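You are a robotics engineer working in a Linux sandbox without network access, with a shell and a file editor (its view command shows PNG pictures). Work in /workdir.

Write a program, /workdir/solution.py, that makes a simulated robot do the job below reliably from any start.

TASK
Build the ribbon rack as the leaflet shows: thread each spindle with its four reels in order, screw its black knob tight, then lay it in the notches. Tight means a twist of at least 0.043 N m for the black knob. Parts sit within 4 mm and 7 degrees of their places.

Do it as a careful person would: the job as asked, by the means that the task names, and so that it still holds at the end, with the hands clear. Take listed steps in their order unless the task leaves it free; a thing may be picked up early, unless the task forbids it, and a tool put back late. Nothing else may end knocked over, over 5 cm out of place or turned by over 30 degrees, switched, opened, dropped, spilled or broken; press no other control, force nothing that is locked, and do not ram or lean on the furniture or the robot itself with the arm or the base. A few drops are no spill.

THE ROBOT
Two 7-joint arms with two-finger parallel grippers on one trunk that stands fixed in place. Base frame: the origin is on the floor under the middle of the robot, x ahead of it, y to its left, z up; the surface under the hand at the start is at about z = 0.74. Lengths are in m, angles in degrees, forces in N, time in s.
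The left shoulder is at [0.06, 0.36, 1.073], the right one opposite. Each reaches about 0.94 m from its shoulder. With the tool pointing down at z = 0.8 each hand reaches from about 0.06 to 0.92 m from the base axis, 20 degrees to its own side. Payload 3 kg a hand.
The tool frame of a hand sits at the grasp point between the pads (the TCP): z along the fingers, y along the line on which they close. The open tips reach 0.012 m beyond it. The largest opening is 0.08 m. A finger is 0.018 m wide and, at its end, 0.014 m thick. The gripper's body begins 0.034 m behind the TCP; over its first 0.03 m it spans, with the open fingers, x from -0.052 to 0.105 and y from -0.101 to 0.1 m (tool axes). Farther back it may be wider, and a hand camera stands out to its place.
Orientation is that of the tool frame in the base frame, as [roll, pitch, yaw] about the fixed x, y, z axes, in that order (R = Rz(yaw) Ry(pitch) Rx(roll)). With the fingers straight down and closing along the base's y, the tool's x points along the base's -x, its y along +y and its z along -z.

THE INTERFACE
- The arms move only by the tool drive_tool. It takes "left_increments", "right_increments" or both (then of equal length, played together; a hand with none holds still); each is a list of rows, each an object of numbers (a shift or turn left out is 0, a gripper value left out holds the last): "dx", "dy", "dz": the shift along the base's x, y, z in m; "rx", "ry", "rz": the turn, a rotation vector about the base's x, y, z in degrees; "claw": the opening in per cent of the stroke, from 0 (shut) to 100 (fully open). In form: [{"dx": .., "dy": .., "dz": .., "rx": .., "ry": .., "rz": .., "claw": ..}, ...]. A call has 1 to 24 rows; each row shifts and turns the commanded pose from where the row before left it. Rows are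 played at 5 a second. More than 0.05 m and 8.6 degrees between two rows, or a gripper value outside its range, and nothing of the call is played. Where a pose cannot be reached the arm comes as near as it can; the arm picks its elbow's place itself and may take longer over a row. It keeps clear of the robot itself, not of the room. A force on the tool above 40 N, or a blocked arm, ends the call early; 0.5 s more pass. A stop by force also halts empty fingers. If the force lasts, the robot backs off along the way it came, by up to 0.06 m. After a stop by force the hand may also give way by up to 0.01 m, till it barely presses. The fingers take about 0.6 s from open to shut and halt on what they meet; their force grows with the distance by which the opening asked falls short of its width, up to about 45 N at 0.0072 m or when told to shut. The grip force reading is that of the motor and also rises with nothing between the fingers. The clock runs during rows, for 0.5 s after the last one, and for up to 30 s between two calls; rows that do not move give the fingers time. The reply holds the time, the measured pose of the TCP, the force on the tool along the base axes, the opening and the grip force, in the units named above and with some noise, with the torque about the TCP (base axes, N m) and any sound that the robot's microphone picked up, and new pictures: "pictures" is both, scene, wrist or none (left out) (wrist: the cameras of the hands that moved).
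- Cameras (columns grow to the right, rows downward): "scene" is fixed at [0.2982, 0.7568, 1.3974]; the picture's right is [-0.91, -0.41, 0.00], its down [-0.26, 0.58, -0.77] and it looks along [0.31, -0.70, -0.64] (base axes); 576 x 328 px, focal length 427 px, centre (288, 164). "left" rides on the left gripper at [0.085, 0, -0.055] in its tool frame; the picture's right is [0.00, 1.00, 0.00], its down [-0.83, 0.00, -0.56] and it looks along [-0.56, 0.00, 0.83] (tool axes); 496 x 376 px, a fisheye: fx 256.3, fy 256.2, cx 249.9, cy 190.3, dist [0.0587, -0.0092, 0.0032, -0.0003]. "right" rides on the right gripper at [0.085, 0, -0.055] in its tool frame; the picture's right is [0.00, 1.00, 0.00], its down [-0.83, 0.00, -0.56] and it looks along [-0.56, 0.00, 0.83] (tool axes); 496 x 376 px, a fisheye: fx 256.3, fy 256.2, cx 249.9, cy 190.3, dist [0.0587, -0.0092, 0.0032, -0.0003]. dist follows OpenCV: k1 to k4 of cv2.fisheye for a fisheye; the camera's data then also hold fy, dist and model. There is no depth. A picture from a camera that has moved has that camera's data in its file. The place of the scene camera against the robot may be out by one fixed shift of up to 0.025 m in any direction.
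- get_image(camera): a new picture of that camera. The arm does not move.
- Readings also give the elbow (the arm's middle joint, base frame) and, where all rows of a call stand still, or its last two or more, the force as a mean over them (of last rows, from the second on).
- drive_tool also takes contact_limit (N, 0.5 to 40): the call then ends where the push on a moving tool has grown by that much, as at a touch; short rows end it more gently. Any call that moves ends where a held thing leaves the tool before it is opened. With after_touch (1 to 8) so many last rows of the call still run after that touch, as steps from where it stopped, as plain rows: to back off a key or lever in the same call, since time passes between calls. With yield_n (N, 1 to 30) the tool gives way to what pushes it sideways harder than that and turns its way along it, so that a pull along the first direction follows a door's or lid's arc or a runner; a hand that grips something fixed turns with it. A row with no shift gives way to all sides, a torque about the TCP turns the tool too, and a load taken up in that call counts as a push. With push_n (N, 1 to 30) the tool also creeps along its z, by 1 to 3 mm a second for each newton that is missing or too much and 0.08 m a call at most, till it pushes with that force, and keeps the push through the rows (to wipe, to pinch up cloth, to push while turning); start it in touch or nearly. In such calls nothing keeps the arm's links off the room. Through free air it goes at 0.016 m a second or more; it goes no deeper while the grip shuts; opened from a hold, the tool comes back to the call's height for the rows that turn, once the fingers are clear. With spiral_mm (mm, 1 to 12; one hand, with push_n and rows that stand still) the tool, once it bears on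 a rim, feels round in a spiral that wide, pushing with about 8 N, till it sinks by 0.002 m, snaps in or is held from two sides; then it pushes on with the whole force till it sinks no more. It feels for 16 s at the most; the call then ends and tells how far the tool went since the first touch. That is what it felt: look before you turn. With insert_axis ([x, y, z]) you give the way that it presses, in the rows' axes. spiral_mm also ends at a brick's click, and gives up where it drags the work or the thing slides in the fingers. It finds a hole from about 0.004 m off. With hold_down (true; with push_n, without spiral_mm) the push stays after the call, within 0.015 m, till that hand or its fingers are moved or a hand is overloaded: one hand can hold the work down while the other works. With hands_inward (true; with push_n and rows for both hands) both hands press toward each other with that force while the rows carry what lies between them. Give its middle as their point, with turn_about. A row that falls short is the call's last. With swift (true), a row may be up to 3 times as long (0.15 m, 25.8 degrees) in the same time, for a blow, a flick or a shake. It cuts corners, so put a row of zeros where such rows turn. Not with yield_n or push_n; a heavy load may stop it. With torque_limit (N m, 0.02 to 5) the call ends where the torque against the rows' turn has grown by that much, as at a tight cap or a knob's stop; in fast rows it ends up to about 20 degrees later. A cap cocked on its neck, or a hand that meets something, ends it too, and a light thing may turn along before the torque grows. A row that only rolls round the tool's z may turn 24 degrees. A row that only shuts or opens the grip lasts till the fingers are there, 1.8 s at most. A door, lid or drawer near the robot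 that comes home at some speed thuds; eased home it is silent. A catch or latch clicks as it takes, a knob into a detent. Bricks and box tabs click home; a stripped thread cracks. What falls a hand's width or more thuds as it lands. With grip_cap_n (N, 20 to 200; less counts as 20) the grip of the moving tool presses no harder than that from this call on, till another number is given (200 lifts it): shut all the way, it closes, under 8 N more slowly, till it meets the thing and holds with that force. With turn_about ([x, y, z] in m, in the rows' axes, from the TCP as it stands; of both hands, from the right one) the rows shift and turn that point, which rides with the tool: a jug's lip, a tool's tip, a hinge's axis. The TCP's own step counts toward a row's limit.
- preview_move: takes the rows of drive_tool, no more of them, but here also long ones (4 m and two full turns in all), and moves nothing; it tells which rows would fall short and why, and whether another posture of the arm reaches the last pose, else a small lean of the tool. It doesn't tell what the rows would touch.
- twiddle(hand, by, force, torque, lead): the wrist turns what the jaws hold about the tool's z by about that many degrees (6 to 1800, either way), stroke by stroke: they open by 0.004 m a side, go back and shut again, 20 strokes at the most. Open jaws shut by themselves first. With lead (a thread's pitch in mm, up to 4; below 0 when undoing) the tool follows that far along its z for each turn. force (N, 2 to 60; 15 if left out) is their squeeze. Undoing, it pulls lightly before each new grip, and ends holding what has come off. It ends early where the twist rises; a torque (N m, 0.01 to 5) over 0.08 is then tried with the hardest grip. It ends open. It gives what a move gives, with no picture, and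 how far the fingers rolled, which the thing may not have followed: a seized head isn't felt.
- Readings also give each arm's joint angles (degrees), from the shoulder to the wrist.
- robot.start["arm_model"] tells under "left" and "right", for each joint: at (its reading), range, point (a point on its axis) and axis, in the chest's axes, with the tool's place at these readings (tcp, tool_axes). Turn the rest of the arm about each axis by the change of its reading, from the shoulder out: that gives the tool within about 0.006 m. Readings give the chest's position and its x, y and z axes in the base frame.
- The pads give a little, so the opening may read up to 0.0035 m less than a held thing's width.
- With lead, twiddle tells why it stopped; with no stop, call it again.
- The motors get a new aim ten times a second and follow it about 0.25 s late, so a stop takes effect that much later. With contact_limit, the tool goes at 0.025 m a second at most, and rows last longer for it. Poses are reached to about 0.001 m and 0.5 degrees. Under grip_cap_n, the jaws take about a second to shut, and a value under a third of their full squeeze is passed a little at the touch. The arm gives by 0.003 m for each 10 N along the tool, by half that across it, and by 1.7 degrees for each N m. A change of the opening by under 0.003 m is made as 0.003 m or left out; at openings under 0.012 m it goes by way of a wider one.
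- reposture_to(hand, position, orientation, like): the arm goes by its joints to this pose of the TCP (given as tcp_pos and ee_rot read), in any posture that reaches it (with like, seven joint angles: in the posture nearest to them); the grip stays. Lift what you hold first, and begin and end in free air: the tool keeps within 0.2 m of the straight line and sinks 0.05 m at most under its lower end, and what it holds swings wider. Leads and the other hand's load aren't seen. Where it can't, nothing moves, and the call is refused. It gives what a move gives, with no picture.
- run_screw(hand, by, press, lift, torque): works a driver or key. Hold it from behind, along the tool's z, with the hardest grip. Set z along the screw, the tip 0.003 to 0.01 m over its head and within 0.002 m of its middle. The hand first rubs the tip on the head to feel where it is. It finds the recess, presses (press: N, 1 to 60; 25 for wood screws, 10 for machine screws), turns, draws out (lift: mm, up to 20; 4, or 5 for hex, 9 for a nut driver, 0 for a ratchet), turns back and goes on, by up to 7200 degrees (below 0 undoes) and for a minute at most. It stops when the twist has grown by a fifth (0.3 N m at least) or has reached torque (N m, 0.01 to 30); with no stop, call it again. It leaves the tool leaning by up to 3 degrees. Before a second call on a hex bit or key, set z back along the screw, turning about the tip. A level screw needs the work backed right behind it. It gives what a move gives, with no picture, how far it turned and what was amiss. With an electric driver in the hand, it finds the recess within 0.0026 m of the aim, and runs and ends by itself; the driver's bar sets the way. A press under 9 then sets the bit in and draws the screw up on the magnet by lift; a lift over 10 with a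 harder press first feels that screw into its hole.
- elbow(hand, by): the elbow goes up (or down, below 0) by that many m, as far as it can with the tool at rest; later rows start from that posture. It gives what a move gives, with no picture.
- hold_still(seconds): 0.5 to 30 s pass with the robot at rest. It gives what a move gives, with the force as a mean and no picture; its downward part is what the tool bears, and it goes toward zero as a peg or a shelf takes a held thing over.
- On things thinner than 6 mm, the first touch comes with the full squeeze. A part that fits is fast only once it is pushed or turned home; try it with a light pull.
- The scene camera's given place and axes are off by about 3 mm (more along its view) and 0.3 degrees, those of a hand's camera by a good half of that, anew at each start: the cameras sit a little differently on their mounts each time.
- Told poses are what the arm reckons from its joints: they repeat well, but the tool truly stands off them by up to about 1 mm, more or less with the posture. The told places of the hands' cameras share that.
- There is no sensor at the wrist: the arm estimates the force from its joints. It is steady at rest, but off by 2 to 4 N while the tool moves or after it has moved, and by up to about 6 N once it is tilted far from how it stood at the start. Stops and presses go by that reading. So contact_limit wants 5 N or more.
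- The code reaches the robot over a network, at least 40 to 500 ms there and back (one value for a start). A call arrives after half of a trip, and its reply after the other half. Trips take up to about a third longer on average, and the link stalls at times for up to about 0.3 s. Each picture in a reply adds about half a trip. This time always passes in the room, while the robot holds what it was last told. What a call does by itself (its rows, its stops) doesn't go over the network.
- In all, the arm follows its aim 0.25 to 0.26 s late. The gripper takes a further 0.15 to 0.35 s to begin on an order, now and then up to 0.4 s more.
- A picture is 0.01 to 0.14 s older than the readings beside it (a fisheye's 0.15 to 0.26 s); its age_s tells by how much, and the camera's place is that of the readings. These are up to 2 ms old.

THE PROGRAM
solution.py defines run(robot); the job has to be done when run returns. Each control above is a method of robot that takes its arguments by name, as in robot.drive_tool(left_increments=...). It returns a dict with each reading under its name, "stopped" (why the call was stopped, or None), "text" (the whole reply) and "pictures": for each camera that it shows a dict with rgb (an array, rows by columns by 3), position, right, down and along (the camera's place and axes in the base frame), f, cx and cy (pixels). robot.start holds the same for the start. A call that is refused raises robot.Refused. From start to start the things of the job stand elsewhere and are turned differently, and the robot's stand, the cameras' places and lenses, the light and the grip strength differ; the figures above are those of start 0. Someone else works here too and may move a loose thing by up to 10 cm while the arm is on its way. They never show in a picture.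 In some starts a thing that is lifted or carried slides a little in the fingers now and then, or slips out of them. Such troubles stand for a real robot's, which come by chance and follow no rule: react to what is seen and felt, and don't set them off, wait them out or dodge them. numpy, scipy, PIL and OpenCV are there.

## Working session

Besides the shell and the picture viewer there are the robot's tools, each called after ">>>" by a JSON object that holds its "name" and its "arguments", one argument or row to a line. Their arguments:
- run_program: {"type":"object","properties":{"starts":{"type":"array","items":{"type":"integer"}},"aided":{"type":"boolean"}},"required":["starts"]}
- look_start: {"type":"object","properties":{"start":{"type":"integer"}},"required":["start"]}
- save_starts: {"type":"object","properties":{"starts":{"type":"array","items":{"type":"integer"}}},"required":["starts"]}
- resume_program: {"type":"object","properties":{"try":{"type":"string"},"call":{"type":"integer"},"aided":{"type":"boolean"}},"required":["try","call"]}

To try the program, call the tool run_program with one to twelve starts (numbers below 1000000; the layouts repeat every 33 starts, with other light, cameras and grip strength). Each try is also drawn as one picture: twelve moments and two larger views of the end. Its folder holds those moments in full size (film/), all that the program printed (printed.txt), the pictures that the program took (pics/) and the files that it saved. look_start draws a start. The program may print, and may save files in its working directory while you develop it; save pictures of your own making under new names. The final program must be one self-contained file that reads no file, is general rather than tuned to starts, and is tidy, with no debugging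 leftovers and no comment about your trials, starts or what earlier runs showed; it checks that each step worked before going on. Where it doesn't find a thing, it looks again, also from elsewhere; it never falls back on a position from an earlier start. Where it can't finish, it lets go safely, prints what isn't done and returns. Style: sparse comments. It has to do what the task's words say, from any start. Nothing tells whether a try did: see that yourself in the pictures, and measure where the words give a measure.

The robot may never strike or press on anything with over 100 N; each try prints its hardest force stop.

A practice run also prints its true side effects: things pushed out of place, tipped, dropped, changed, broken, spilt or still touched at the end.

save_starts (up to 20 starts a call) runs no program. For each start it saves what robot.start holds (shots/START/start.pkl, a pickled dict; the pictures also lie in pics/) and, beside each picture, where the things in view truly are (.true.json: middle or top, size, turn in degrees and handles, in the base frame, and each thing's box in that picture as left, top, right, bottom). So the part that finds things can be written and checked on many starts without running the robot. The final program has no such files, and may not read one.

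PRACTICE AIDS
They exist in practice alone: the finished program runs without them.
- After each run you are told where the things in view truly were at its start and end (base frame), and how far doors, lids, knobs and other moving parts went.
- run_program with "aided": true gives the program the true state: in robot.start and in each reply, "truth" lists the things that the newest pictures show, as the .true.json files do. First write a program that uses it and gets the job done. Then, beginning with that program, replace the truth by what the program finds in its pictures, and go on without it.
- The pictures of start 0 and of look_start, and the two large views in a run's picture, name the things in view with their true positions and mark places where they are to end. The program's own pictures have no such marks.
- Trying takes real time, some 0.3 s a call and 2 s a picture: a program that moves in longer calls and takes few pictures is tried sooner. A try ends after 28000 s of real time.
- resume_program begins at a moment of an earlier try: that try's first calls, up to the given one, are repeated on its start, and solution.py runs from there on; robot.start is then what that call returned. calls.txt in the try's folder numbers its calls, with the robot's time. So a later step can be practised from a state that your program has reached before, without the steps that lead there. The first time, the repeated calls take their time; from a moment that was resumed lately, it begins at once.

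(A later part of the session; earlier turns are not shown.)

```bash
cd /workdir; cat src/g_handling.py
```

```text
# ---------------------------------------------------------------- finding, lifting and putting down

# hand poses for looking over the table, for the left arm: x, y, z, yaw, forward lean
SURVEY = ((.55, .42, 1.02, 0, 0), (.72, .40, 1., 0, 0), (.70, .12, 1., 0, 0), (.66, -.06, .96, -80, 0),
          (.62, .04, .97, -170, 22), (.56, -.04, .96, 50, 0), (.55, .14, 1.02, 0, 0))
FOUND = .5
FALL = .005  # a leaning hand lets go this far above the table


class Handling:
    def __init__(self, robot):
        readings = dict(robot.start)
        self.arms = [Arm(robot, readings, name) for name in ('left', 'right')]
        self.things, self.surveys = [], 0

    def all(self, *kinds):
        return [t for t in self.things if t.kind in kinds]

    def other(self, arm):
        return self.arms[arm is self.arms[0]]

    def holder(self, thing):
        return next((arm for arm in self.arms if arm.load is thing), None)

    def obstacles(self, *but):
        return np.vstack([np.empty((0, 3))] + [t.cloud for t in self.things if t not in but and not self.holder(t)])

    def beside(self, thing, *but):
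        """The obstacles to gripping a thing; the fingertips may come close to what it lies on."""
        points = self.obstacles(thing, *but)
        return points - UP * .004 * (points[:, 2:] < thing.cloud[:, 2].min() + .002)

    def around(self, thing, but=None):
        return [t.body for t in self.known() if t not in (thing, but) and t.kind != 'leaflet' and apart(t.T, thing.T) < .3]

    def travel(self, arm, goal, width=None):
        """Up, across as low as is safe, and down."""
        if not self.other(arm).load and goal is not arm.home:
            self.park(self.other(arm))
        start, points = arm.tool, self.obstacles()
        for z in max(start[2, 3], goal[2, 3]) + np.arange(0, .2, .012):
            first, last = (raised(T, min(z - T[2, 3], arm.headroom(T))) for T in (start, goal))
            way = np.array([first] + arm.between(first, last, .02))
            if room(arm, way, max(arm.width, width or 0), points, arm.load).min() > .018:
                break
        arm.straighten(raised(first, .03))
        arm.move(*[first] * int(apart(first, arm.tool) > .003), last, width=width)
        if apart(last, goal) > .001:
            arm.move(goal)

    def park(self, arm):
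        if arm.miss(arm.home) > .02:
            self.travel(arm, arm.home)

    def see(self, thing, views, enough=FOUND):
        """Corrects a resting thing's pose from pictures; tells whether it was there."""
        slack = .006, .006, 0, 0, 0, 0 if thing.plain else 4
        T, quality = fit(*thing.body, views, slack, others=self.around(thing))
        if quality > enough:
            thing.T = T
        return quality > enough

    def expect(self, thing, view):
        before = thing.T
        if not self.see(thing, [view], .33) or apart(thing.T, before) > .008:
            thing.lost = True
            raise Trouble(f'the {thing.name} is not where it was')

    def survey(self):
        """Pictures of the whole table, from other places each time; a hand with a load looks alone."""
        views, aside = [], heading(130 * self.surveys) * .025 * bool(self.surveys)
        self.surveys += 1
        for arm in [arm for arm in self.arms if arm.load] or self.arms:
            hang = apply(arm.grasp, arm.load.points)[:, 2].max() if arm.load else 0
            for x, y, z, yaw, lean in SURVEY:
                goal = pose(aside + (x, y * arm.side, max(z, .93 + hang)), attitude(yaw * arm.side, (lean, 0)))
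                self.travel(arm, goal, None if arm.load else .08)
                views.append(arm.look())
        return views

    def known(self):
        return [t for t in self.things if not t.lost and not self.holder(t)]

    def taken(self, thing, T):
        """Whether a pose lies in or under a known thing, or is that of a like part."""
        cloud, core = apply(T, thing.points), thing.core[0]
        alike = [apply(t.T, p.centre) for t in self.known() for p in t.pieces if (p.tint, p.radius) == (core.tint, core.radius)]
        buried = ground(cloud, [t.body for t in self.known()]) > cloud[:, 2] + .004
        return buried.mean() > .25 or any(norm(apply(T, core.centre) - p) < .022 for p in alike)

    def choose(self, thing, views, level, askew=()):
        """Settles a lost thing on the best fit from poses flat on the table and poses that may be askew."""
        last, best = thing.T, (FOUND, None)
        for thing.T, loose in [(T, 0) for T in level] + [(T, 1) for T in askew]:
            slack = .006, .006, .005 * loose, 6 * loose, 6 * loose, 0 if thing.plain else 4
            T, quality = fit(*thing.body, views, slack, others=self.around(thing))
            if quality - .08 * loose > best[0] and not self.taken(thing, T):
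                best = quality - .08 * loose, T
        thing.lost = best[1] is None
        thing.T = last if thing.lost else best[1]
        if not thing.plain and len(thing.turns) > 2:
            thing.T = thing.T @ pose(R=rot(UP * bearing(thing.T[2, :3])))

    def search(self, thing, views):
        """Looks for a lost thing where it was last, and in each way it can rest wherever the votes suggest it."""
        votes, trial = Votes(views, [t.body for t in self.known()]), copy.copy(thing)
        level, askew = [thing.T], [thing.T]
        tilts = [0] if thing.parts and not thing.tight else thing.tilts
        for tilt, height in itertools.product(tilts, (0, BASE_TOP, 2 * BASE_TOP)):
            trial.T = raised(thing.resting(tilt), height)
            starts = [T for T in votes.peaks(trial, 12) if not self.taken(trial, T)][:4]
            if not trial.plain:
                starts += [T @ inv(trial.T) @ ROUND[18] @ trial.T for T in starts]
            level += starts * (height == 0)
            askew += starts
        self.choose(thing, views, level, askew)

    def plan(self, thing, goal, target=None, without=(), grips=None):
        """The cheapest (cost, arm, grip) that takes a thing from where it is to a goal pose on a target."""
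        best, here, there = (np.inf, None, None), self.beside(thing, *without), self.obstacles(thing, target, *without)
        for grip, arm in itertools.product(grips or thing.grips, self.arms):
            options, cost = thing.turns @ grip.T, grip.cost + .3 * (arm.miss(arm.home) < .02)
            if goal is not None:
                cost += cheapest(arm, goal @ options, grip.opening, there, best[0] - cost)[0]
            if cost < best[0]:
                first, k = cheapest(arm, thing.T @ options, grip.opening, here, best[0] - cost)
                if k is not None:
                    best = cost + first, arm, grip.turned(thing.turns[k])
        return best

    def plan_pass(self, giver, held, thing, goal, target):
        """The cheapest (cost, giver's tool pose, taker's grip) for passing a thing to the hand that can take it to a goal."""
        best, taker, there = (np.inf, None, None), self.other(giver), self.obstacles(thing, target)
        for grip in thing.grips:
            last = grip.cost + cheapest(taker, goal @ thing.turns @ grip.T, grip.opening, there, best[0])[0]
            for option in map(grip.turned, thing.turns if last < best[0] else []):
                cost, T = meeting(giver, held, taker, option)
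                if cost + last < best[0]:
                    best = cost + last, T, option
        return best

    def plan_relay(self, thing, goal, target):
        """The cheapest (cost, arm, grip) for lifting a thing that is then passed to the other hand."""
        best, here = (np.inf, None, None), self.beside(thing)
        for grip, arm in itertools.product(thing.grips, self.arms):
            for turns in [thing.turns] if len(thing.turns) > 2 else thing.turns[:, None]:
                cost, k = cheapest(arm, thing.T @ turns @ grip.T, grip.opening, here, best[0] - grip.cost)
                if k is not None:
                    cost += grip.cost + self.plan_pass(arm, grip.turned(turns[k]), thing, goal, target)[0]
                    best = min(best, (cost, arm, grip.turned(turns[k])), key=lambda b: b[0])
        return best

    def plan_shove(self, thing):
        """The cheapest (cost, arm, tool poses) for pushing a thing toward free room with shut fingers."""
        best, cloud, points, others = (np.inf, None, None), thing.cloud, self.obstacles(thing), self.around(thing)
        middle, free = cloud.mean(0), cKDTree(points * FLAT)
        for angle, count in itertools.product(range(0, 360, 15), (6, 9, 12, 15, 19)):
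            steps = heading(angle) * np.arange(count)[:, None, None] * .01
            ahead, aside = ((cloud - middle) @ rot(UP * angle))[:, :2].T
            rear = ahead[abs(aside) < .015].min()
            path, moved = middle + heading(angle) * (rear - .02) + steps, cloud + steps
            tip = ground(path + heading(np.arange(0, 360, 45)) * .017, others).max() + .003
            if tip > cloud[(abs(aside) < .015) & (ahead < rear + .01), 2].max() - .004:
                continue
            below, end, tall = ground(moved, others), moved[-1] * FLAT, points[points[:, 2] > tip]
            reach = min(norm(end.mean(0) - arm.shoulder * FLAT) for arm in self.arms)
            wants = np.array([.03 - free.query(end)[0].min(), NEAR + .08 - end[:, 0].min(), reach - .74])
            cost = 300 * (below > moved[..., 2] + .003).mean() + 30 * (below[-1] > TABLE).mean() + count / 10
            cost += ((np.maximum(wants, 0) / .015) ** 2).sum()
            for arm, turn in itertools.product(self.arms, range(0, 360, 45)) if cost < best[0] else ():
                way = np.array([pose(p * FLAT + UP * (tip + .012), attitude(angle + turn)) for p in path[:, 0]])
                total = cost + arm.strain(way).max()
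                if total < best[0] and min(*room(arm, way, 0, tall), *room(arm, way[:1], 0, cloud)) > .004:
                    best = total, arm, way
        return best

    def reach(self, arm, goal, target):
        """Of the load's poses that look like a goal, the one that the hand reaches best, if any."""
        goals = goal @ arm.load.turns
        k = cheapest(arm, goals @ inv(arm.grasp), arm.grip.opening, self.obstacles(target))[1]
        return None if k is None else goals[k]

    def close_on(self, arm, thing, grip):
        tool = thing.T @ grip.T
        if all(arm.feel(tool, 10) > .004 for _ in range(2)):  # a single stop may be noise in the force reading
            raise Trouble(f'the fingers met something beside the {thing.name}')
        arm.move(tool, within=.0006)
        arm.jaws(grip.girth + .004, 0)
        if abs(arm.width - grip.girth) > .003:
            arm.jaws(grip.opening)
            raise Trouble(f'the {thing.name} is not between the fingers')

    def pick(self, arm, thing, grip):
        rise = max(thing.cloud[:, 2].max() + .032 - (thing.T @ grip.T)[2, 3], .035)
        self.travel(arm, raised(thing.T @ grip.T, rise), grip.opening)
        self.expect(thing, arm.look())
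        self.close_on(arm, thing, grip)
        self.see(thing, [arm.look()])
        arm.load, arm.grasp, arm.grip = thing, inv(arm.tool) @ thing.T, grip

    def check_grasp(self, arm, view):
        """Measures how the load now sits in the fingers."""
        thing, best, view.held = arm.load, (.24, None), []
        for drop, slide in itertools.product((0, .005, .01, .016), (0, -.003, .003) if thing.parts else (0,)):
            T = raised(thing.T, -drop) @ pose(UP * slide)
            T, quality = fit(thing.pieces, T, [view], (.003, .0005, .004, .3, 2, .5), view.tool, self.around(thing))
            if quality > best[0] + .03:
                best = quality, T
            if best[0] > .8:
                break
        if best[1] is None:
            raise Trouble(f'the {thing.name} has moved in the fingers')
        arm.grasp, thing.T = inv(view.tool) @ best[1], best[1]
        view.held = [thing.body]

    def hand_over(self, giver, tool, grip):
        thing, taker = giver.load, self.other(giver)
        self.travel(giver, tool)
        self.check_grasp(giver, giver.look())
        ready = thing.T @ grip.T @ pose(-UP * .065)
        self.travel(taker, pose(Y * taker.side * .13) @ ready, grip.opening)
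        taker.move(ready)
        view = taker.look()
        T, quality = fit(*thing.body, [view], (.002, .002, .002, 1.5, 1.5, 1.5), thing.T @ grip.T)
        if quality < .4 or giver.width < giver.grip.girth - .004:
            raise Trouble(f'the {thing.name} is not where it was held out')
        thing.T = T
        self.close_on(taker, thing, grip)
        taker.load, taker.grasp, taker.grip = thing, inv(taker.tool) @ thing.T, grip
        giver.load = None
        giver.jaws(giver.grip.opening)
        back = giver.tool @ pose(-UP * .06)
        giver.move(back, pose(Y * giver.side * .1) @ back)
        self.park(giver)

    def lift(self, thing, goal, target=None, grips=None):
        """Gets a thing into a hand that can take it to a goal; gives that arm, if there is one."""
        for arm in self.arms:
            if arm.load and arm.load is not thing:
                self.shift(arm.load, False)
        arm = self.holder(thing)
        if not arm:
            _, arm, grip = self.plan(thing, goal, target, grips=grips)
            if not arm and thing.long:
                _, arm, grip = self.plan_relay(thing, goal, target)
            if not arm:
                return None
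            self.pick(arm, thing, grip)
        if thing.long and self.reach(arm, goal, target) is None:
            _, tool, grip = self.plan_pass(arm, Grip(arm.grip.girth, inv(arm.grasp)), thing, goal, target)
            if grip:
                self.hand_over(arm, tool, grip)
                arm = self.other(arm)
        return None if self.reach(arm, goal, target) is None else arm

    def hover(self, arm, over, target):
        """Carries the load to a pose over its target and measures both there."""
        self.travel(arm, over @ inv(arm.grasp))
        view = arm.look()
        self.check_grasp(arm, view)
        if target:
            self.expect(target, view)

    @staticmethod
    def descend(arm, goal, clear, beyond=.002):
        """Lowers the load gently from a clear height; if it does not get down, lifts it again."""
        tool = goal @ inv(arm.grasp)
        arm.move(raised(tool, clear), within=.0004, step=.02)
        arm.feel(raised(tool, -beyond))
        down = arm.tool[2, 3] - tool[2, 3] < .003
        if not down:
            arm.move(raised(tool, clear + .01), step=.02)
        return down

    def lower(self, arm, goal, target, clear, beyond=.002):
        frame = target or Thing('block', pose())
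        seat = inv(frame.T) @ goal
        for aside in (0, .0012, -.0012):
            self.hover(arm, raised(frame.T @ seat, clear + .035), target)
            if self.descend(arm, frame.T @ pose(X * aside) @ seat, clear, beyond):
                return
        raise Trouble(f'the {arm.load.name} catches on its way down')

    @staticmethod
    def let_go(arm, thing, opening=None):
        """Opens and draws back; gives a view of what was left."""
        arm.load = None
        arm.jaws(opening or arm.grip.opening)
        back = arm.tool @ pose(-UP * .02)
        arm.move(back, raised(back, max(thing.cloud[:, 2].max() + .045 - back[2, 3], .02)), step=.02)
        return arm.look()

    def spots(self, thing, shared, away=None, wide=0):
        """Free places on the table, the best first; shared: both hands reach them."""
        standing = thing.upright and not self.holder(thing)
        grid = np.stack(np.meshgrid(np.arange(.52, .84, .01), np.arange(-.5, .55, .01), 0), -1).reshape(-1, 3)
        grid = np.vstack([grid, thing.T[:3, 3] * FLAT])
        reach = np.array([norm((grid - arm.shoulder) * FLAT, axis=1) for arm in self.arms])
        reach = reach.max(0) if shared else reach.min(0)
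        cost = np.where(reach < .775, (np.maximum(.62 - grid[:, 0], 0) / .06) ** 2 + np.maximum(reach - .75, 0) * 20, np.inf)
        for other in self.things:
            if other is not thing:
                cloud = other.cloud
                gap = cKDTree(cloud * FLAT).query(grid)[0]
                wanted = .15 if other is away else .1 if cloud[:, 2].max() > TABLE + .05 else .07 if other.grips else .04
                cost += np.where(gap > .035, (np.maximum(max(wanted, wide) - gap, 0) / .025) ** 2, np.inf)
        cost += norm(grid - thing.T[:3, 3] * FLAT, axis=1)
        cost[-1] -= 1.5 * standing
        found = []
        for k in np.argsort(cost):
            if np.isfinite(cost[k]) and len(found) < 6 and all(norm(grid[k] - spot) > .04 for spot in found):
                found.append(grid[k])
        return found

    def set_down(self, thing, goal, fall=0):
        """Takes a thing to a pose on the table, or just above it; tells whether there was a way."""
        arm = self.lift(thing, raised(goal, fall))
        if arm:
            self.lower(arm, self.reach(arm, raised(goal, fall), None), None, .008, 0 if fall else .002)
            view = self.let_go(arm, thing)
            thing.T = goal
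            self.expect(thing, view)
        return bool(arm)

    def shift(self, thing, shared, away=None):
        """Stands a thing on a free place, unless it is on one."""
        for _ in range(4):
            for spot in self.spots(thing, shared, away):
                goal = pose(spot + UP * TABLE)
                there = thing.upright and not self.holder(thing) and apart(goal, thing.T) < .004
                if there or self.set_down(thing, goal):
                    return
            if away or self.holder(thing):
                break
            self.loosen(thing)
        raise Trouble(f'no way to stand the {thing.name} on a free place')

    def neighbours(self, thing, goal=None, target=None):
        """The loose parts by their distance from a thing or its goal."""
        places = [T for T in (pose(thing.cloud.mean(0)), goal) if T is not None]
        loose = [t for t in self.known() if t.grips and not t.parts and t not in (thing, target)]
        return sorted(loose, key=lambda t: min(apart(t.T, T) for T in places) - .08 * (t.kind == 'spindle'))

    def blocker(self, thing, goal=None, target=None):
        """A loose part that keeps the hands from a thing or from its goal, if there is one."""
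        if not self.holder(thing) and not self.plan(thing, goal, target)[1]:
            near = self.neighbours(thing, goal, target)[:5]
            for group in [[t] for t in near] + [near[:count + 1] for count in range(1, len(near))]:
                if self.plan(thing, goal, target, group)[1]:
                    return group[-1]

    def loosen(self, thing):
        """For a thing that no grip reaches: takes a neighbour away, or else pushes it toward free room."""
        blocker = self.blocker(thing)
        if not blocker:
            cost, arm, way = self.plan_shove(thing)
            close = [t for t in self.neighbours(thing) if apart(t.T, pose(thing.cloud.mean(0))) < .11]
            if cost < 8 or (arm and not close):
                self.shove(arm, thing, way)
                raise Trouble(f'the {thing.name} had to be pushed')
            if not close:
                raise Trouble(f'no grip reaches the {thing.name}')
            blocker = close[0]
        self.shift(blocker, False, thing)

    def shove(self, arm, thing, way):
        self.travel(arm, raised(way[0], .06), .002)
        thing.lost = True
        if arm.feel(way[0]) < .004:
            arm.feel(way[-1], 12)
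        arm.move(raised(arm.tool, .06))

    def tip_up(self, thing):
        """Tips a reel or knob upright with a leaning hand, or takes it a step toward that; tells whether there was a way."""
        spots, trial = self.spots(thing, False, wide=.15), copy.copy(thing)
        if any(self.set_down(thing, pose(spot + UP * TABLE), FALL) for spot in spots):
            return True
        for spot, turn, arm in itertools.product(spots, (0, 40, -40), self.arms):
            trial.T = pose(spot, rot(UP * (bearing(arm.shoulder - spot) + turn))) @ thing.resting(90)
            if self.plan(trial, pose(spot + UP * (TABLE + FALL)), without=[thing])[1]:
                if any(self.set_down(thing, trial.T, fall) for fall in (0, FALL, .012)):
                    return True
        return any(self.set_down(thing, pose(spot) @ thing.resting(180)) for spot in spots)

    def fetch(self, thing, goal, target, grips=None):
        """Lifts a thing for a goal, if need be after standing it up, clearing the way or bringing it nearer."""
        for _ in range(7):
            if thing.upright or thing.long:
                arm = self.lift(thing, goal, target, grips)
                if arm:
                    return arm
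            elif self.tip_up(thing):
                continue
            blocker = self.blocker(thing, goal, target)
            if blocker:
                self.shift(blocker, False, thing)
            elif thing.upright or thing.long or self.holder(thing):
                self.shift(thing, True)
            else:
                self.loosen(thing)
        raise Trouble(f'no way to lift the {thing.name}')
```

```bash
cd /workdir; cat src/h_job.py; cat hooks.py; cat dev.py; cat t29.py
```

```text
# ---------------------------------------------------------------- the job

SLOTS = [pose((side * SLOT, 0, BASE_TOP - TAB)) for side in (-1, 1)]
NOTCHES = [pose((-MIDDLE, side * NOTCH, AXLE), rot(Y * 90)) for side in (-1, 1)]
STROKE = 142  # degrees each way from the middle of the wrist's range
PITCH, THREAD = .001, 1850  # m a turn; degrees from the tip to tight
PRESS = .006  # aiming this far into the knob presses with about 10 N, at which the table holds about 0.1 N m


class Job(Handling):
    def __init__(self, robot):
        super().__init__(robot)
        self.mounts = []  # (thing, target, seat, method) in the leaflet's order

    @property
    def left_to_do(self):
        return [m for m in self.mounts if m[0] not in m[1].parts]

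    def build(self):
        """Works through the mounts, looking everything over after any trouble; tells whether the rack is done."""
        troubles, shaken = collections.Counter(), False
        while max(troubles.values(), default=0) < 10:
            try:
                if shaken:
                    self.draw_back()
                    if self.mounts:
                        self.look_over(self.survey())
                shaken = False
                if not self.mounts:
                    self.take_stock()
                    self.arrange()
                elif self.left_to_do:
                    thing, target, seat, method = self.left_to_do[0]
                    if thing.lost or target.lost:
                        raise Trouble(f'the {(thing if thing.lost else target).name} is not to be found')
                    if not self.confirm(thing, target, seat, [method(thing, target, seat)]):
                        raise Trouble(f'the {thing.name} is not in its place')
                else:
                    self.inspect()
                    return True
            except Trouble as trouble:
                print(f'Trouble: {trouble}.')
                troubles[len(self.left_to_do)] += 1
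                shaken = True
        return False

    # ---- knowing where things are

    def take_stock(self):
        self.things = []
        views = self.survey()
        votes = Votes(views)
        self.things = [Thing(kind, pose(UP * TABLE)) for kind in ('base', 'block', 'spindle', 'spindle', *REELS, 'knob', 'knob')]
        block = self.all('block')[0]
        block.parts = {Thing('cheek', pose()): pose((x, 0, .0078)) for x in (-.027, .027)}
        calibrate(views, [(t.core, T, []) for t in self.all(*REELS) for T in votes.peaks(t, 1)])
        for thing in self.things:
            thing.lost = True
        for thing in self.things:
            self.choose(thing, views, votes.peaks(thing, 4))
        if any(t.lost for t in self.things):
            raise Trouble('not found: ' + ', '.join(t.name for t in self.things if t.lost))
        calibrate(views, [(*t.body, self.around(t)) for t in self.all(*REELS)])
        for thing in self.things:
            self.see(thing, views)
        for cheek in list(block.parts):
            self.detach(cheek, block, False)
        self.things.append(Thing('leaflet', votes.leaflet()))

    def arrange(self):
        """Settles which of the like parts goes where, the easiest first."""
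        base, cheeks = self.all('base')[0], self.all('cheek')
        costs = {(cheek, i): min(self.plan(cheek, base.T @ SLOTS[i], base)[0], 99) for cheek in cheeks for i in (0, 1)}
        pairs = min((list(zip(cheeks, order)) for order in ((0, 1), (1, 0))), key=lambda both: sum(map(costs.get, both)))
        self.mounts = [(cheek, base, SLOTS[i], self.put_cheek) for cheek, i in sorted(pairs, key=costs.get)]
        spindles = sorted(self.all('spindle'), key=lambda t: abs(t.T[1, 3]))
        knobs = sorted(self.all('knob'), key=lambda t: self.plan(t, None)[0])
        for place, spindle, tints, knob, notches in zip(('front', 'back'), spindles, ORDER, knobs, NOTCHES):
            spindle.name, knob.name = f'{place} spindle', f'{place} knob'
            for i, reel in enumerate(self.all(tint)[0] for tint in tints):
                self.mounts.append((reel, spindle, pose(UP * (COLLAR + i * REEL)), self.put_reel))
            self.mounts += [(knob, spindle, pose(UP * (TIP - PITCH)), self.put_knob), (spindle, base, notches, self.put_spindle)]

    def detach(self, part, target, lost):
        part.T, part.lost = target.T @ target.parts.pop(part), lost
        self.things.append(part)

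    def seated(self, thing, target, seat, views):
        """Whether the pictures show a thing on its seat."""
        others = [(target.core, target.T)] + [(t.pieces, target.T @ T) for t, T in target.parts.items() if t is not thing]
        last, thing.T = thing.T, target.T @ seat
        T, quality = fit(*thing.body, views, (.002, .002, .001, .5, .5, .5), others=others + self.around(target, thing))
        thing.T = last
        return quality > .4 and apart(T, target.T @ seat) < .004

    def confirm(self, thing, target, seat, views):
        """A thing that is seen on its seat counts as a part of its target from then on."""
        if target.lost or not self.seated(thing, target, seat, views):
            return False
        thing.T, target.parts[thing] = target.T @ seat, seat
        self.things.remove(thing)
        return True

    def draw_back(self):
        for arm in self.arms:
            if not arm.load and arm.miss(arm.home) > .02:
                arm.jaws(min(arm.width + .012, .08))
                arm.drive(arm.rows([arm.tool @ pose(-UP * .06)], .02))
                self.park(arm)

    def came_off(self, part, target, views):
        if target.kind == 'base':
            return not target.lost and not self.seated(part, target, target.parts[part], views)
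        return target.lost and not target.tight

    def look_over(self, views):
        """Finds anew whatever is not where it was."""
        resting = [t for t in self.things if t.kind != 'leaflet' and not self.holder(t)]
        for thing in resting:
            thing.lost = thing.lost or not self.see(thing, views)
        for target in resting:
            if target.lost and (target.kind == 'base' or target.parts):
                self.search(target, views)
        if not any(arm.load for arm in self.arms):
            for target in resting:
                for part in list(target.parts):
                    if self.came_off(part, target, views):
                        self.detach(part, target, True)
        for thing, target, seat, _ in self.left_to_do[:1]:
            if not self.holder(thing):
                self.confirm(thing, target, seat, views)
        for thing in self.things:
            if thing.lost:
                self.search(thing, views)

    def inspect(self):
        base, views = self.all('base')[0], []
        arm = min(self.arms, key=lambda arm: norm(base.T[:3, 3] - arm.shoulder))
        outward = unit((base.T[:3, 3] - arm.shoulder) * FLAT)
        for turn in (-70, 0, 70):
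            yaw = bearing(outward) - 40 * arm.side + turn
            self.travel(arm, pose(base.T[:3, 3] + UP * .2 - outward * .07, attitude(yaw)), .08)
            views.append(arm.look())
        if not self.see(base, views) or not all(self.seated(part, base, seat, views) for part, seat in base.parts.items()):
            raise Trouble('the rack does not look right')

    # ---- the steps; each gives a view of its result

    def put_cheek(self, cheek, base, seat):
        arm = self.fetch(cheek, base.T @ seat, base)
        self.lower(arm, self.reach(arm, base.T @ seat, base), base, TAB + .005)
        return self.let_go(arm, cheek)

    def put_reel(self, reel, spindle, seat):
        if not spindle.parts:
            self.shift(spindle, True)
        release = max(seat[2, 3] + .003, TIP - .045)  # the tip stays clear of the palm
        arm = self.fetch(reel, raised(spindle.T, release), spindle)
        self.lower(arm, self.reach(arm, raised(spindle.T, release), spindle), spindle, TIP + .006 - release, 0)
        self.see(spindle, [arm.look()])
        return self.let_go(arm, reel)

    def put_knob(self, knob, spindle, seat):
        if self.holder(knob) and self.holder(knob).grasp[2, 2] > -.99:
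            self.shift(knob, True)
        arm = self.fetch(knob, raised(spindle.T, TIP), spindle, [grip for grip in knob.grips if grip.T[2, 2] < -.99])
        for aside in (0, .001, -.001):
            start = self.wound(arm, raised(spindle.T, TIP) @ inv(arm.grasp)) @ arm.grasp
            yaw, seen = bearing(start[:3, 0]), []
            for turn in (180, 0):  # from opposite sides the camera's errors cancel
                self.hover(arm, pose(apply(spindle.T, UP * (TIP + .04)), rot(UP * (yaw + turn))), spindle)
                seen.append(spindle.T[:3, 3])
            spindle.T = pose(np.mean(seen, 0))
            if self.descend(arm, pose(apply(spindle.T, UP * TIP + arm.tool[:3, 0] * aside), rot(UP * yaw)), .006):
                arm.load = None
                self.stroke(arm, PRESS - .002)
                if not self.stays(arm, spindle):
                    return self.let_go(arm, knob)
                arm.load = knob
        raise Trouble(f'the {knob.name} does not take the thread')

    def stays(self, arm, spindle):
        """A light pull on the knob: tells whether the spindle stays behind."""
        self.expect(spindle, arm.look())
        down = arm.tool
        arm.move(raised(down, .007))
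        slack = .001, .001, .005, 0, 0, 0
        T, quality = fit(spindle.pieces, raised(spindle.T, .0035), [arm.look()], slack, others=self.around(spindle))
        arm.feel(down)
        return quality > .4 and T[2, 3] - spindle.T[2, 3] < .004

    def put_spindle(self, spindle, base, seat):
        if not spindle.tight:
            self.tighten(spindle)
            spindle.tight, spindle.grips, spindle.tilts = True, [BY_KNOB] + BY_REELS, [0, 90]
        arm = self.fetch(spindle, base.T @ seat, base)
        goal, short = self.reach(arm, base.T @ seat, base), 0
        for other in [apply(base.T @ T, t.points) for t, T in base.parts.items() if t.kind == 'spindle']:
            short = .006  # the hand stays above the other spindle's reels
            while short < .025 and distance(HAND[2:], raised(goal, short) @ inv(arm.grasp), other) < .003:
                short += .002
        self.lower(arm, raised(goal, short), base, .043 - short, 0 if short else .002)
        return self.let_go(arm, spindle, arm.grip.girth + .006)

    @staticmethod
    def wound(arm, tool):
        """The tool pose turned about its axis to where a clockwise stroke begins."""
        return tool @ pose(R=rot(UP * (arm.posture(tool)[3] * arm.side - STROKE)))

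    @staticmethod
    def stroke(arm, depth):
        """Presses the knob down, so that the table holds the spindle, and turns it."""
        start = arm.tool
        arm.drive([row(-UP * depth / 2)] * 2 + [row()])
        while arm.read('force')[2] < 8:
            if depth > .012:
                raise Trouble('the knob gives way under the press')
            arm.drive([row(-UP * .0015), row()])
            depth += .0015
        shift, turn = (start[:3, 3] - arm.tool[:3, 3]) * FLAT, rotvec(start[:3, :3] @ arm.tool[:3, :3].T) * FLAT
        rows = [row(-UP * PITCH * 15 / 360, -UP * 15)] * round(2 * STROKE / 15)
        stopped = arm.drive([row(shift, turn), row()] + rows + [row()])
        if stopped:
            raise Trouble(f'the {arm.name} arm stopped: {stopped}')
        arm.drive([row(UP * depth - shift, -turn), row()])

    def knob_height(self, spindle, view):
        """Measures the spindle and how far its knob still stands off the shoulder."""
        knob = next(t for t in spindle.parts if t.kind == 'knob')
        self.expect(spindle, view)
        rest = [([p for p in spindle.pieces if p.tint != 'black'], spindle.T)]
        T, quality = fit(knob.core, spindle.T @ spindle.parts[knob], [view], (.0002, .0002, .003, 0, 0, 0), others=rest)
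        if quality < .3:
            self.detach(knob, spindle, True)
            raise Trouble(f'the {knob.name} is not on its spindle')
        height = T[2, 3] - spindle.T[2, 3]
        spindle.parts[knob] = pose(UP * np.clip(height, SHOULDER, TIP))
        return height - SHOULDER

    def tighten(self, spindle):
        """Turns for more than the thread's length, and until the knob sinks no more: the spindle then slips like a clutch."""
        grip, heights = BY_KNOB, []
        arm = min(self.arms, key=lambda arm: arm.strain(self.wound(arm, spindle.T @ grip.T)) + .5 * (arm.miss(arm.home) < .02))
        self.travel(arm, raised(self.wound(arm, spindle.T @ grip.T), .04), grip.opening)
        for strokes in range(16):
            heights.append(self.knob_height(spindle, arm.look()))
            if strokes * 2 * STROKE > THREAD and heights[-1] < .0015 and heights[-3] - heights[-1] < .0006:
                spindle.parts[next(t for t in spindle.parts if t.kind == 'knob')] = pose(UP * SHOULDER)
                return
            self.close_on(arm, spindle, Grip(grip.girth, inv(spindle.T) @ self.wound(arm, spindle.T @ grip.T)))
            self.stroke(arm, PRESS)
            arm.jaws(grip.opening)
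            arm.move(self.wound(arm, arm.tool))
        raise Trouble(f'the knob of the {spindle.name} does not run down')

    def finish(self):
        """Puts down what is still held and takes the hands clear."""
        for arm in self.arms:
            with contextlib.suppress(Trouble):
                if arm.load:
                    self.shift(arm.load, False)
        for arm in self.arms:
            with contextlib.suppress(Trouble):
                if arm.load:
                    arm.feel(raised(arm.tool, TABLE + .012 - arm.tool[2, 3]))
                    self.let_go(arm, arm.load)
        with contextlib.suppress(Trouble):
            self.draw_back()


def run(robot):
    job = Job(robot)
    done = job.build()
    job.finish()
    if done:
        print('The rack is built.')
    else:
        missing = [f'the {thing.name} is not on the {target.name}' for thing, target, _, _ in job.left_to_do]
        print('Not done:', '; '.join(missing) or ('the rack failed its last check' if job.mounts else 'the parts were not found'))


import pickle as _pk, time as _time, traceback as _tb, functools as _ft
_LOG=[]; _R=[None]
np.set_printoptions(precision=4,suppress=True,linewidth=200)
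def _who(n=3): return '/'.join([f.name for f in _tb.extract_stack()[:-2] if f.name[0] not in '<_' and f.name not in('run','build','step')][-n:])
_look=Arm.look
def _logged(self,*a):
    v=_look(self,*a); r=self.readings; _R[0]=r
    _LOG.append(dict(tag=_who(),hand=self.name,told=v.told,width=v.width,truth=r.get('truth'),time=r['time'],joints=self.read('joint angles'),
        pic={k:x for k,x in r['pictures'][self.name].items() if k!='rgb'},png=cv2.imencode('.png',r['pictures'][self.name]['rgb'])[1],mount=self.camera.mount,offset=self.camera.offset,
        things=[(t.kind,t.T,[(p.tint,p.points) for p in t.pieces[len(t.core):]],t.lost) for t in _J[0].things],held=self.load and _J[0].things.index(self.load)))
    v.number=len(_LOG)-1
    return v
Arm.look=_logged
_J=[None]; _init=Handling.__init__
class _Spy:
    def __init__(s,r): s.r=r; s.n=0
    def __getattr__(s,k):
        f=getattr(s.r,k)
        if not callable(f) or k=='Refused': return f
        def g(**kw):
            o=f(**kw); s.n+=1
            x=[l for l in o['text'].split('\n') if l.startswith('heard') or ('stopped' in l and 'as much as was asked' not in l)]
            if x: print(f'   [{s.n}] {k} {_who()}',x)
            return o
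        return g
def _i(self,robot): _J[0]=self; _S[0]=_Spy(robot); _init(self,_S[0])
_S=[None]; Handling.__init__=_i
def _err(thing):
    T=[t for t in (_R[0].get('truth') or []) if thing.kind in t['name'].split() and not (thing.kind=='cheek' and 'block' in t['name'])]
    if not T: return ''
    c=apply(thing.T,UP*{'base':.007,'block':.008,'cheek':.035,'spindle':.067,'knob':.0155}.get(thing.kind,.012))
    t=min(T,key=lambda t:norm(t['centre']-c)); return 'err %s'%((c-t['centre'])*1e3).round(1)
_fit=fit; _Q=[None]; _QQ=[]; _LT=[0]
def fit(*a,**k):
    r=_fit(*a,**k); _LT[0]=((r[0][:3,3]-a[1][:3,3])*1e3).round(1); _Q[0]='q %.2f'%r[1]; _QQ.append(r[1]); return r
def _trace(name,after):
    f=getattr(Job,name)
    def g(self,*a,**k):
        r=f(self,*a,**k); m=after(self,r,*a)
        if m: print(f'[{_S[0].n}] #{len(_LOG)-1} t{self.arms[0].readings["time"]:.0f} {name}',m)
        return r
    setattr(Job,name,g)
_exp=Handling.expect
def _e(self,thing,view):
    b=thing.T
    try: _exp(self,thing,view)
    finally: print(f'    #{view.number} {_who(2)} {thing.kind} {_Q[0]} moved {((thing.T[:3,3]-b[:3,3])*1e3).round(1)} {_err(thing)}')
Handling.expect=_e
_cg=Handling.check_grasp
def _c(self,arm,view):
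    b=arm.grasp; t=arm.load; n0=len(_QQ)
    try: _cg(self,arm,view)
    finally: print(f'    #{view.number} grasp {t.kind} q {max(_QQ[n0:]):.2f} moved {((arm.grasp[:3,3]-b[:3,3])*1e3).round(1)} {rotvec(arm.grasp[:3,:3]@b[:3,:3].T).round(1)} {_err(t)}')
Handling.check_grasp=_c
_trace('pick',lambda s,r,arm,t,g:f'{t.kind} {arm.name} lean {norm(yaw_and_lean(arm.tool[:3,:3])[1]):.0f} cost {g.cost:.1f} w {arm.width}')
_trace('hand_over',lambda s,r,*a:'done')
_trace('lower',lambda s,r,arm,goal,*a:f'{arm.load.kind} at {arm.load.T[:3,3]} dz {(arm.load.T[2,3]-goal[2,3])*1e3:.1f} F {arm.read("force")} {_err(arm.load)}')
_trace('stays',lambda s,r,arm,t:f'{r} {_Q[0]} {_LT[0]} '+str([(x['name'][:5],x['centre']) for x in _R[0].get('truth') or [] if norm(np.array(x['centre'][:2])-t.T[:2,3])<.01 and 'reel' not in x['name']]))
_trace('seated',lambda s,r,t,*a:f'{t.kind} {r} {_Q[0]}')
_trace('knob_height',lambda s,r,*a:f'{r*1e3:.2f} {_Q[0]}')
_trace('search',lambda s,r,t,*a:f'{t.kind} lost {t.lost} {t.T[:3,3]} tilt {np.degrees(np.arccos(np.clip(t.T[2,2],-1,1))):.0f} {_err(t)}' if s.surveys>1 or t.lost else '')
_trace('choose',lambda s,r,t,*a:f'{t.kind} lost' if t.lost and s.surveys==1 else '')
_trace('take_stock',lambda s,r:f'leaflet {s.things[-1].T[:3,3]} {bearing(s.things[-1].T[:3,0]):.0f}')
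_le=Arm.straighten
def _l(a,w):
    b=a.read('joint angles'); n=_S[0].n; _le(a,w)
    if _S[0].n>n: print(f'    [{n}] elbow {b[:3]} -> {a.read("joint angles")[:3]}', 'stopped-big' if abs(b[2])>60 else '')
Arm.straighten=_l
_st=Job.stroke
def _s(arm,*a):
    F=[]; d=arm.drive
    def dd(*b,**k):
        o=d(*b,**k); F.append(float(arm.read('force')[2])); return o
    arm.drive=dd
    try: r=_st(arm,*a)
    finally: del arm.drive
    a=F; T=_R[0].get('truth') or []
    near=lambda k:min([t for t in T if k in t['name']],key=lambda t:norm(t['centre']-arm.tool[:3,3]),default={'centre':0,'yaw':0})
    print(f'    [{_S[0].n}] stroke',a,'knob',near('knob')['centre'],near('knob')['yaw'],'spindle',near('spindle')['yaw'],'j7',arm.read('joint angles')[6]); return r
Job.stroke=staticmethod(_s)
_run=run
def run(robot):
    try: _run(robot)
    finally:
        _pk.dump(_LOG,open('log.pkl','wb')); print('cpu',_time.process_time(),'calls',_S[0].n); print(' '*3000)
_trace('shove',lambda s,r,a,t,w:f'{t.kind} {w[0][:3,3]} -> {w[-1][:3,3]}')
import glob, pickle, sys, time
exec(''.join(open(f).read() for f in sorted(glob.glob('/workdir/src/[a-z]_*.py'))))
from sheet import sheet
np.set_printoptions(precision=4,suppress=True,linewidth=160)
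def kind(t):
    w=t['name'].split()
    return w[0] if w[-1]=='reel' else w[-1]
def tpose(t): return pose([*t['centre'][:2],t['foot_top_z'][0]],rot([0,0,t['yaw']]))
def load13(s):
    L=[l for l in pickle.load(open(f'/workdir/runs/013_start{s}/log.pkl','rb')) if 'pic' in l]
    for l in L: l['truth']=[t for t in l['truth'] if kind(t) in SHAPES and kind(t)!='leaflet']
    cams={'left':Camera(),'right':Camera()}
    for l in L: l['view']=View(cams[l['hand']],l['pic'],pose(l['p'],l['R']),l['width'])
    return L,cams
def draw(view,bodies,scale=2,crop=None,reach=3,others=()):
    im=cv2.resize(np.uint8(view.rgb),None,fx=scale,fy=scale,interpolation=cv2.INTER_CUBIC)
    allp=[]
    for k,(pieces,T) in enumerate(bodies):
        P,N,I=view.outline(pieces,T,[b for j,b in enumerate(bodies) if j!=k]+list(others))
        if not len(P): continue
        px=view.project(apply(T,P)); sh,pl=view.edges(px,N,I,reach); allp.append(px)
        for p,n,s,q in zip(px,N,sh,pl):
            a=((p+.5)*scale-.5); b=((p+n*s+.5)*scale-.5)
            cv2.circle(im,tuple(int(x*16) for x in a),12,(0,255,0) if q>.2 else (255,0,255),-1,cv2.LINE_AA,4)
            if q>.2: cv2.line(im,tuple(int(x*16) for x in a),tuple(int(x*16) for x in b),(255,0,0),1,cv2.LINE_AA,4)
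    if crop and allp:
        c=np.vstack(allp); c=(c.min(0)+c.max(0))/2*scale
        im=cv2.getRectSubPix(im,(crop,crop),(float(round(c[0]))+.5*(1-crop%2),float(round(c[1]))+.5*(1-crop%2)))
    return im
def cal13(s):
    L,cams=load13(s); M=pickle.load(open('/workdir/mounts13.pkl','rb'))
    for h in cams: cams[h].mount=M[s,h][0]; cams[h].offset=UP*M[s,h][1]
    return L,cams
def loadrun(path,calibrated=True):
    L=pickle.load(open(f'/workdir/runs/{path}/log.pkl','rb'))
    cams={'left':Camera(),'right':Camera()}
    for l in L:
        l['pic']['rgb']=cv2.imdecode(l['png'],-1); l['view']=View(cams[l['hand']],l['pic'],l['told'],l['width'])
        l['all']=l['truth'] or []; l['truth']=[t for t in l['all'] if kind(t) in SHAPES and kind(t)!='leaflet']
        if calibrated: cams[l['hand']].mount=l['mount']; cams[l['hand']].offset=l['offset']
    return L,cams
def scene_of(l):
    out=[]
    for k,T,ex,lost in l['things']:
        t=Thing(k,T); t.core=t.core+[Piece(a,b) for a,b in ex]; t.lost=lost; out.append(t)
    return out
def show(path,nums,kinds,scale=2,crop=None,cols=3):
    L,_=loadrun(path); ims=[]
    for n in nums:
        l=L[n]; S=[t for t in scene_of(l) if t.kind in kinds and norm(t.T[:2,3]-l['told'][:2,3])<.15]
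        ims.append(draw(l['view'],[t.body for t in S],scale,crop))
    sheet(ims,'/workdir/v/a.png',cols,[f'{n} {L[n]["tag"]}' for n in nums])
import glob,json,sys,numpy as np
d=sys.argv[1]
C=[l.split() for l in open(d+'/calls.txt') if 'get_image' in l]
J=sorted(glob.glob(d+'/pics/*.json'))
print(len(C),len(J))
for f in J[int(sys.argv[2]):]:
    j=json.load(open(f)); p=np.array(j['position']); 
    if p[2]<1.0: print(f.split('/')[-1][:-5],p.round(3),np.array(j['along']).round(2),end=' | ')
```

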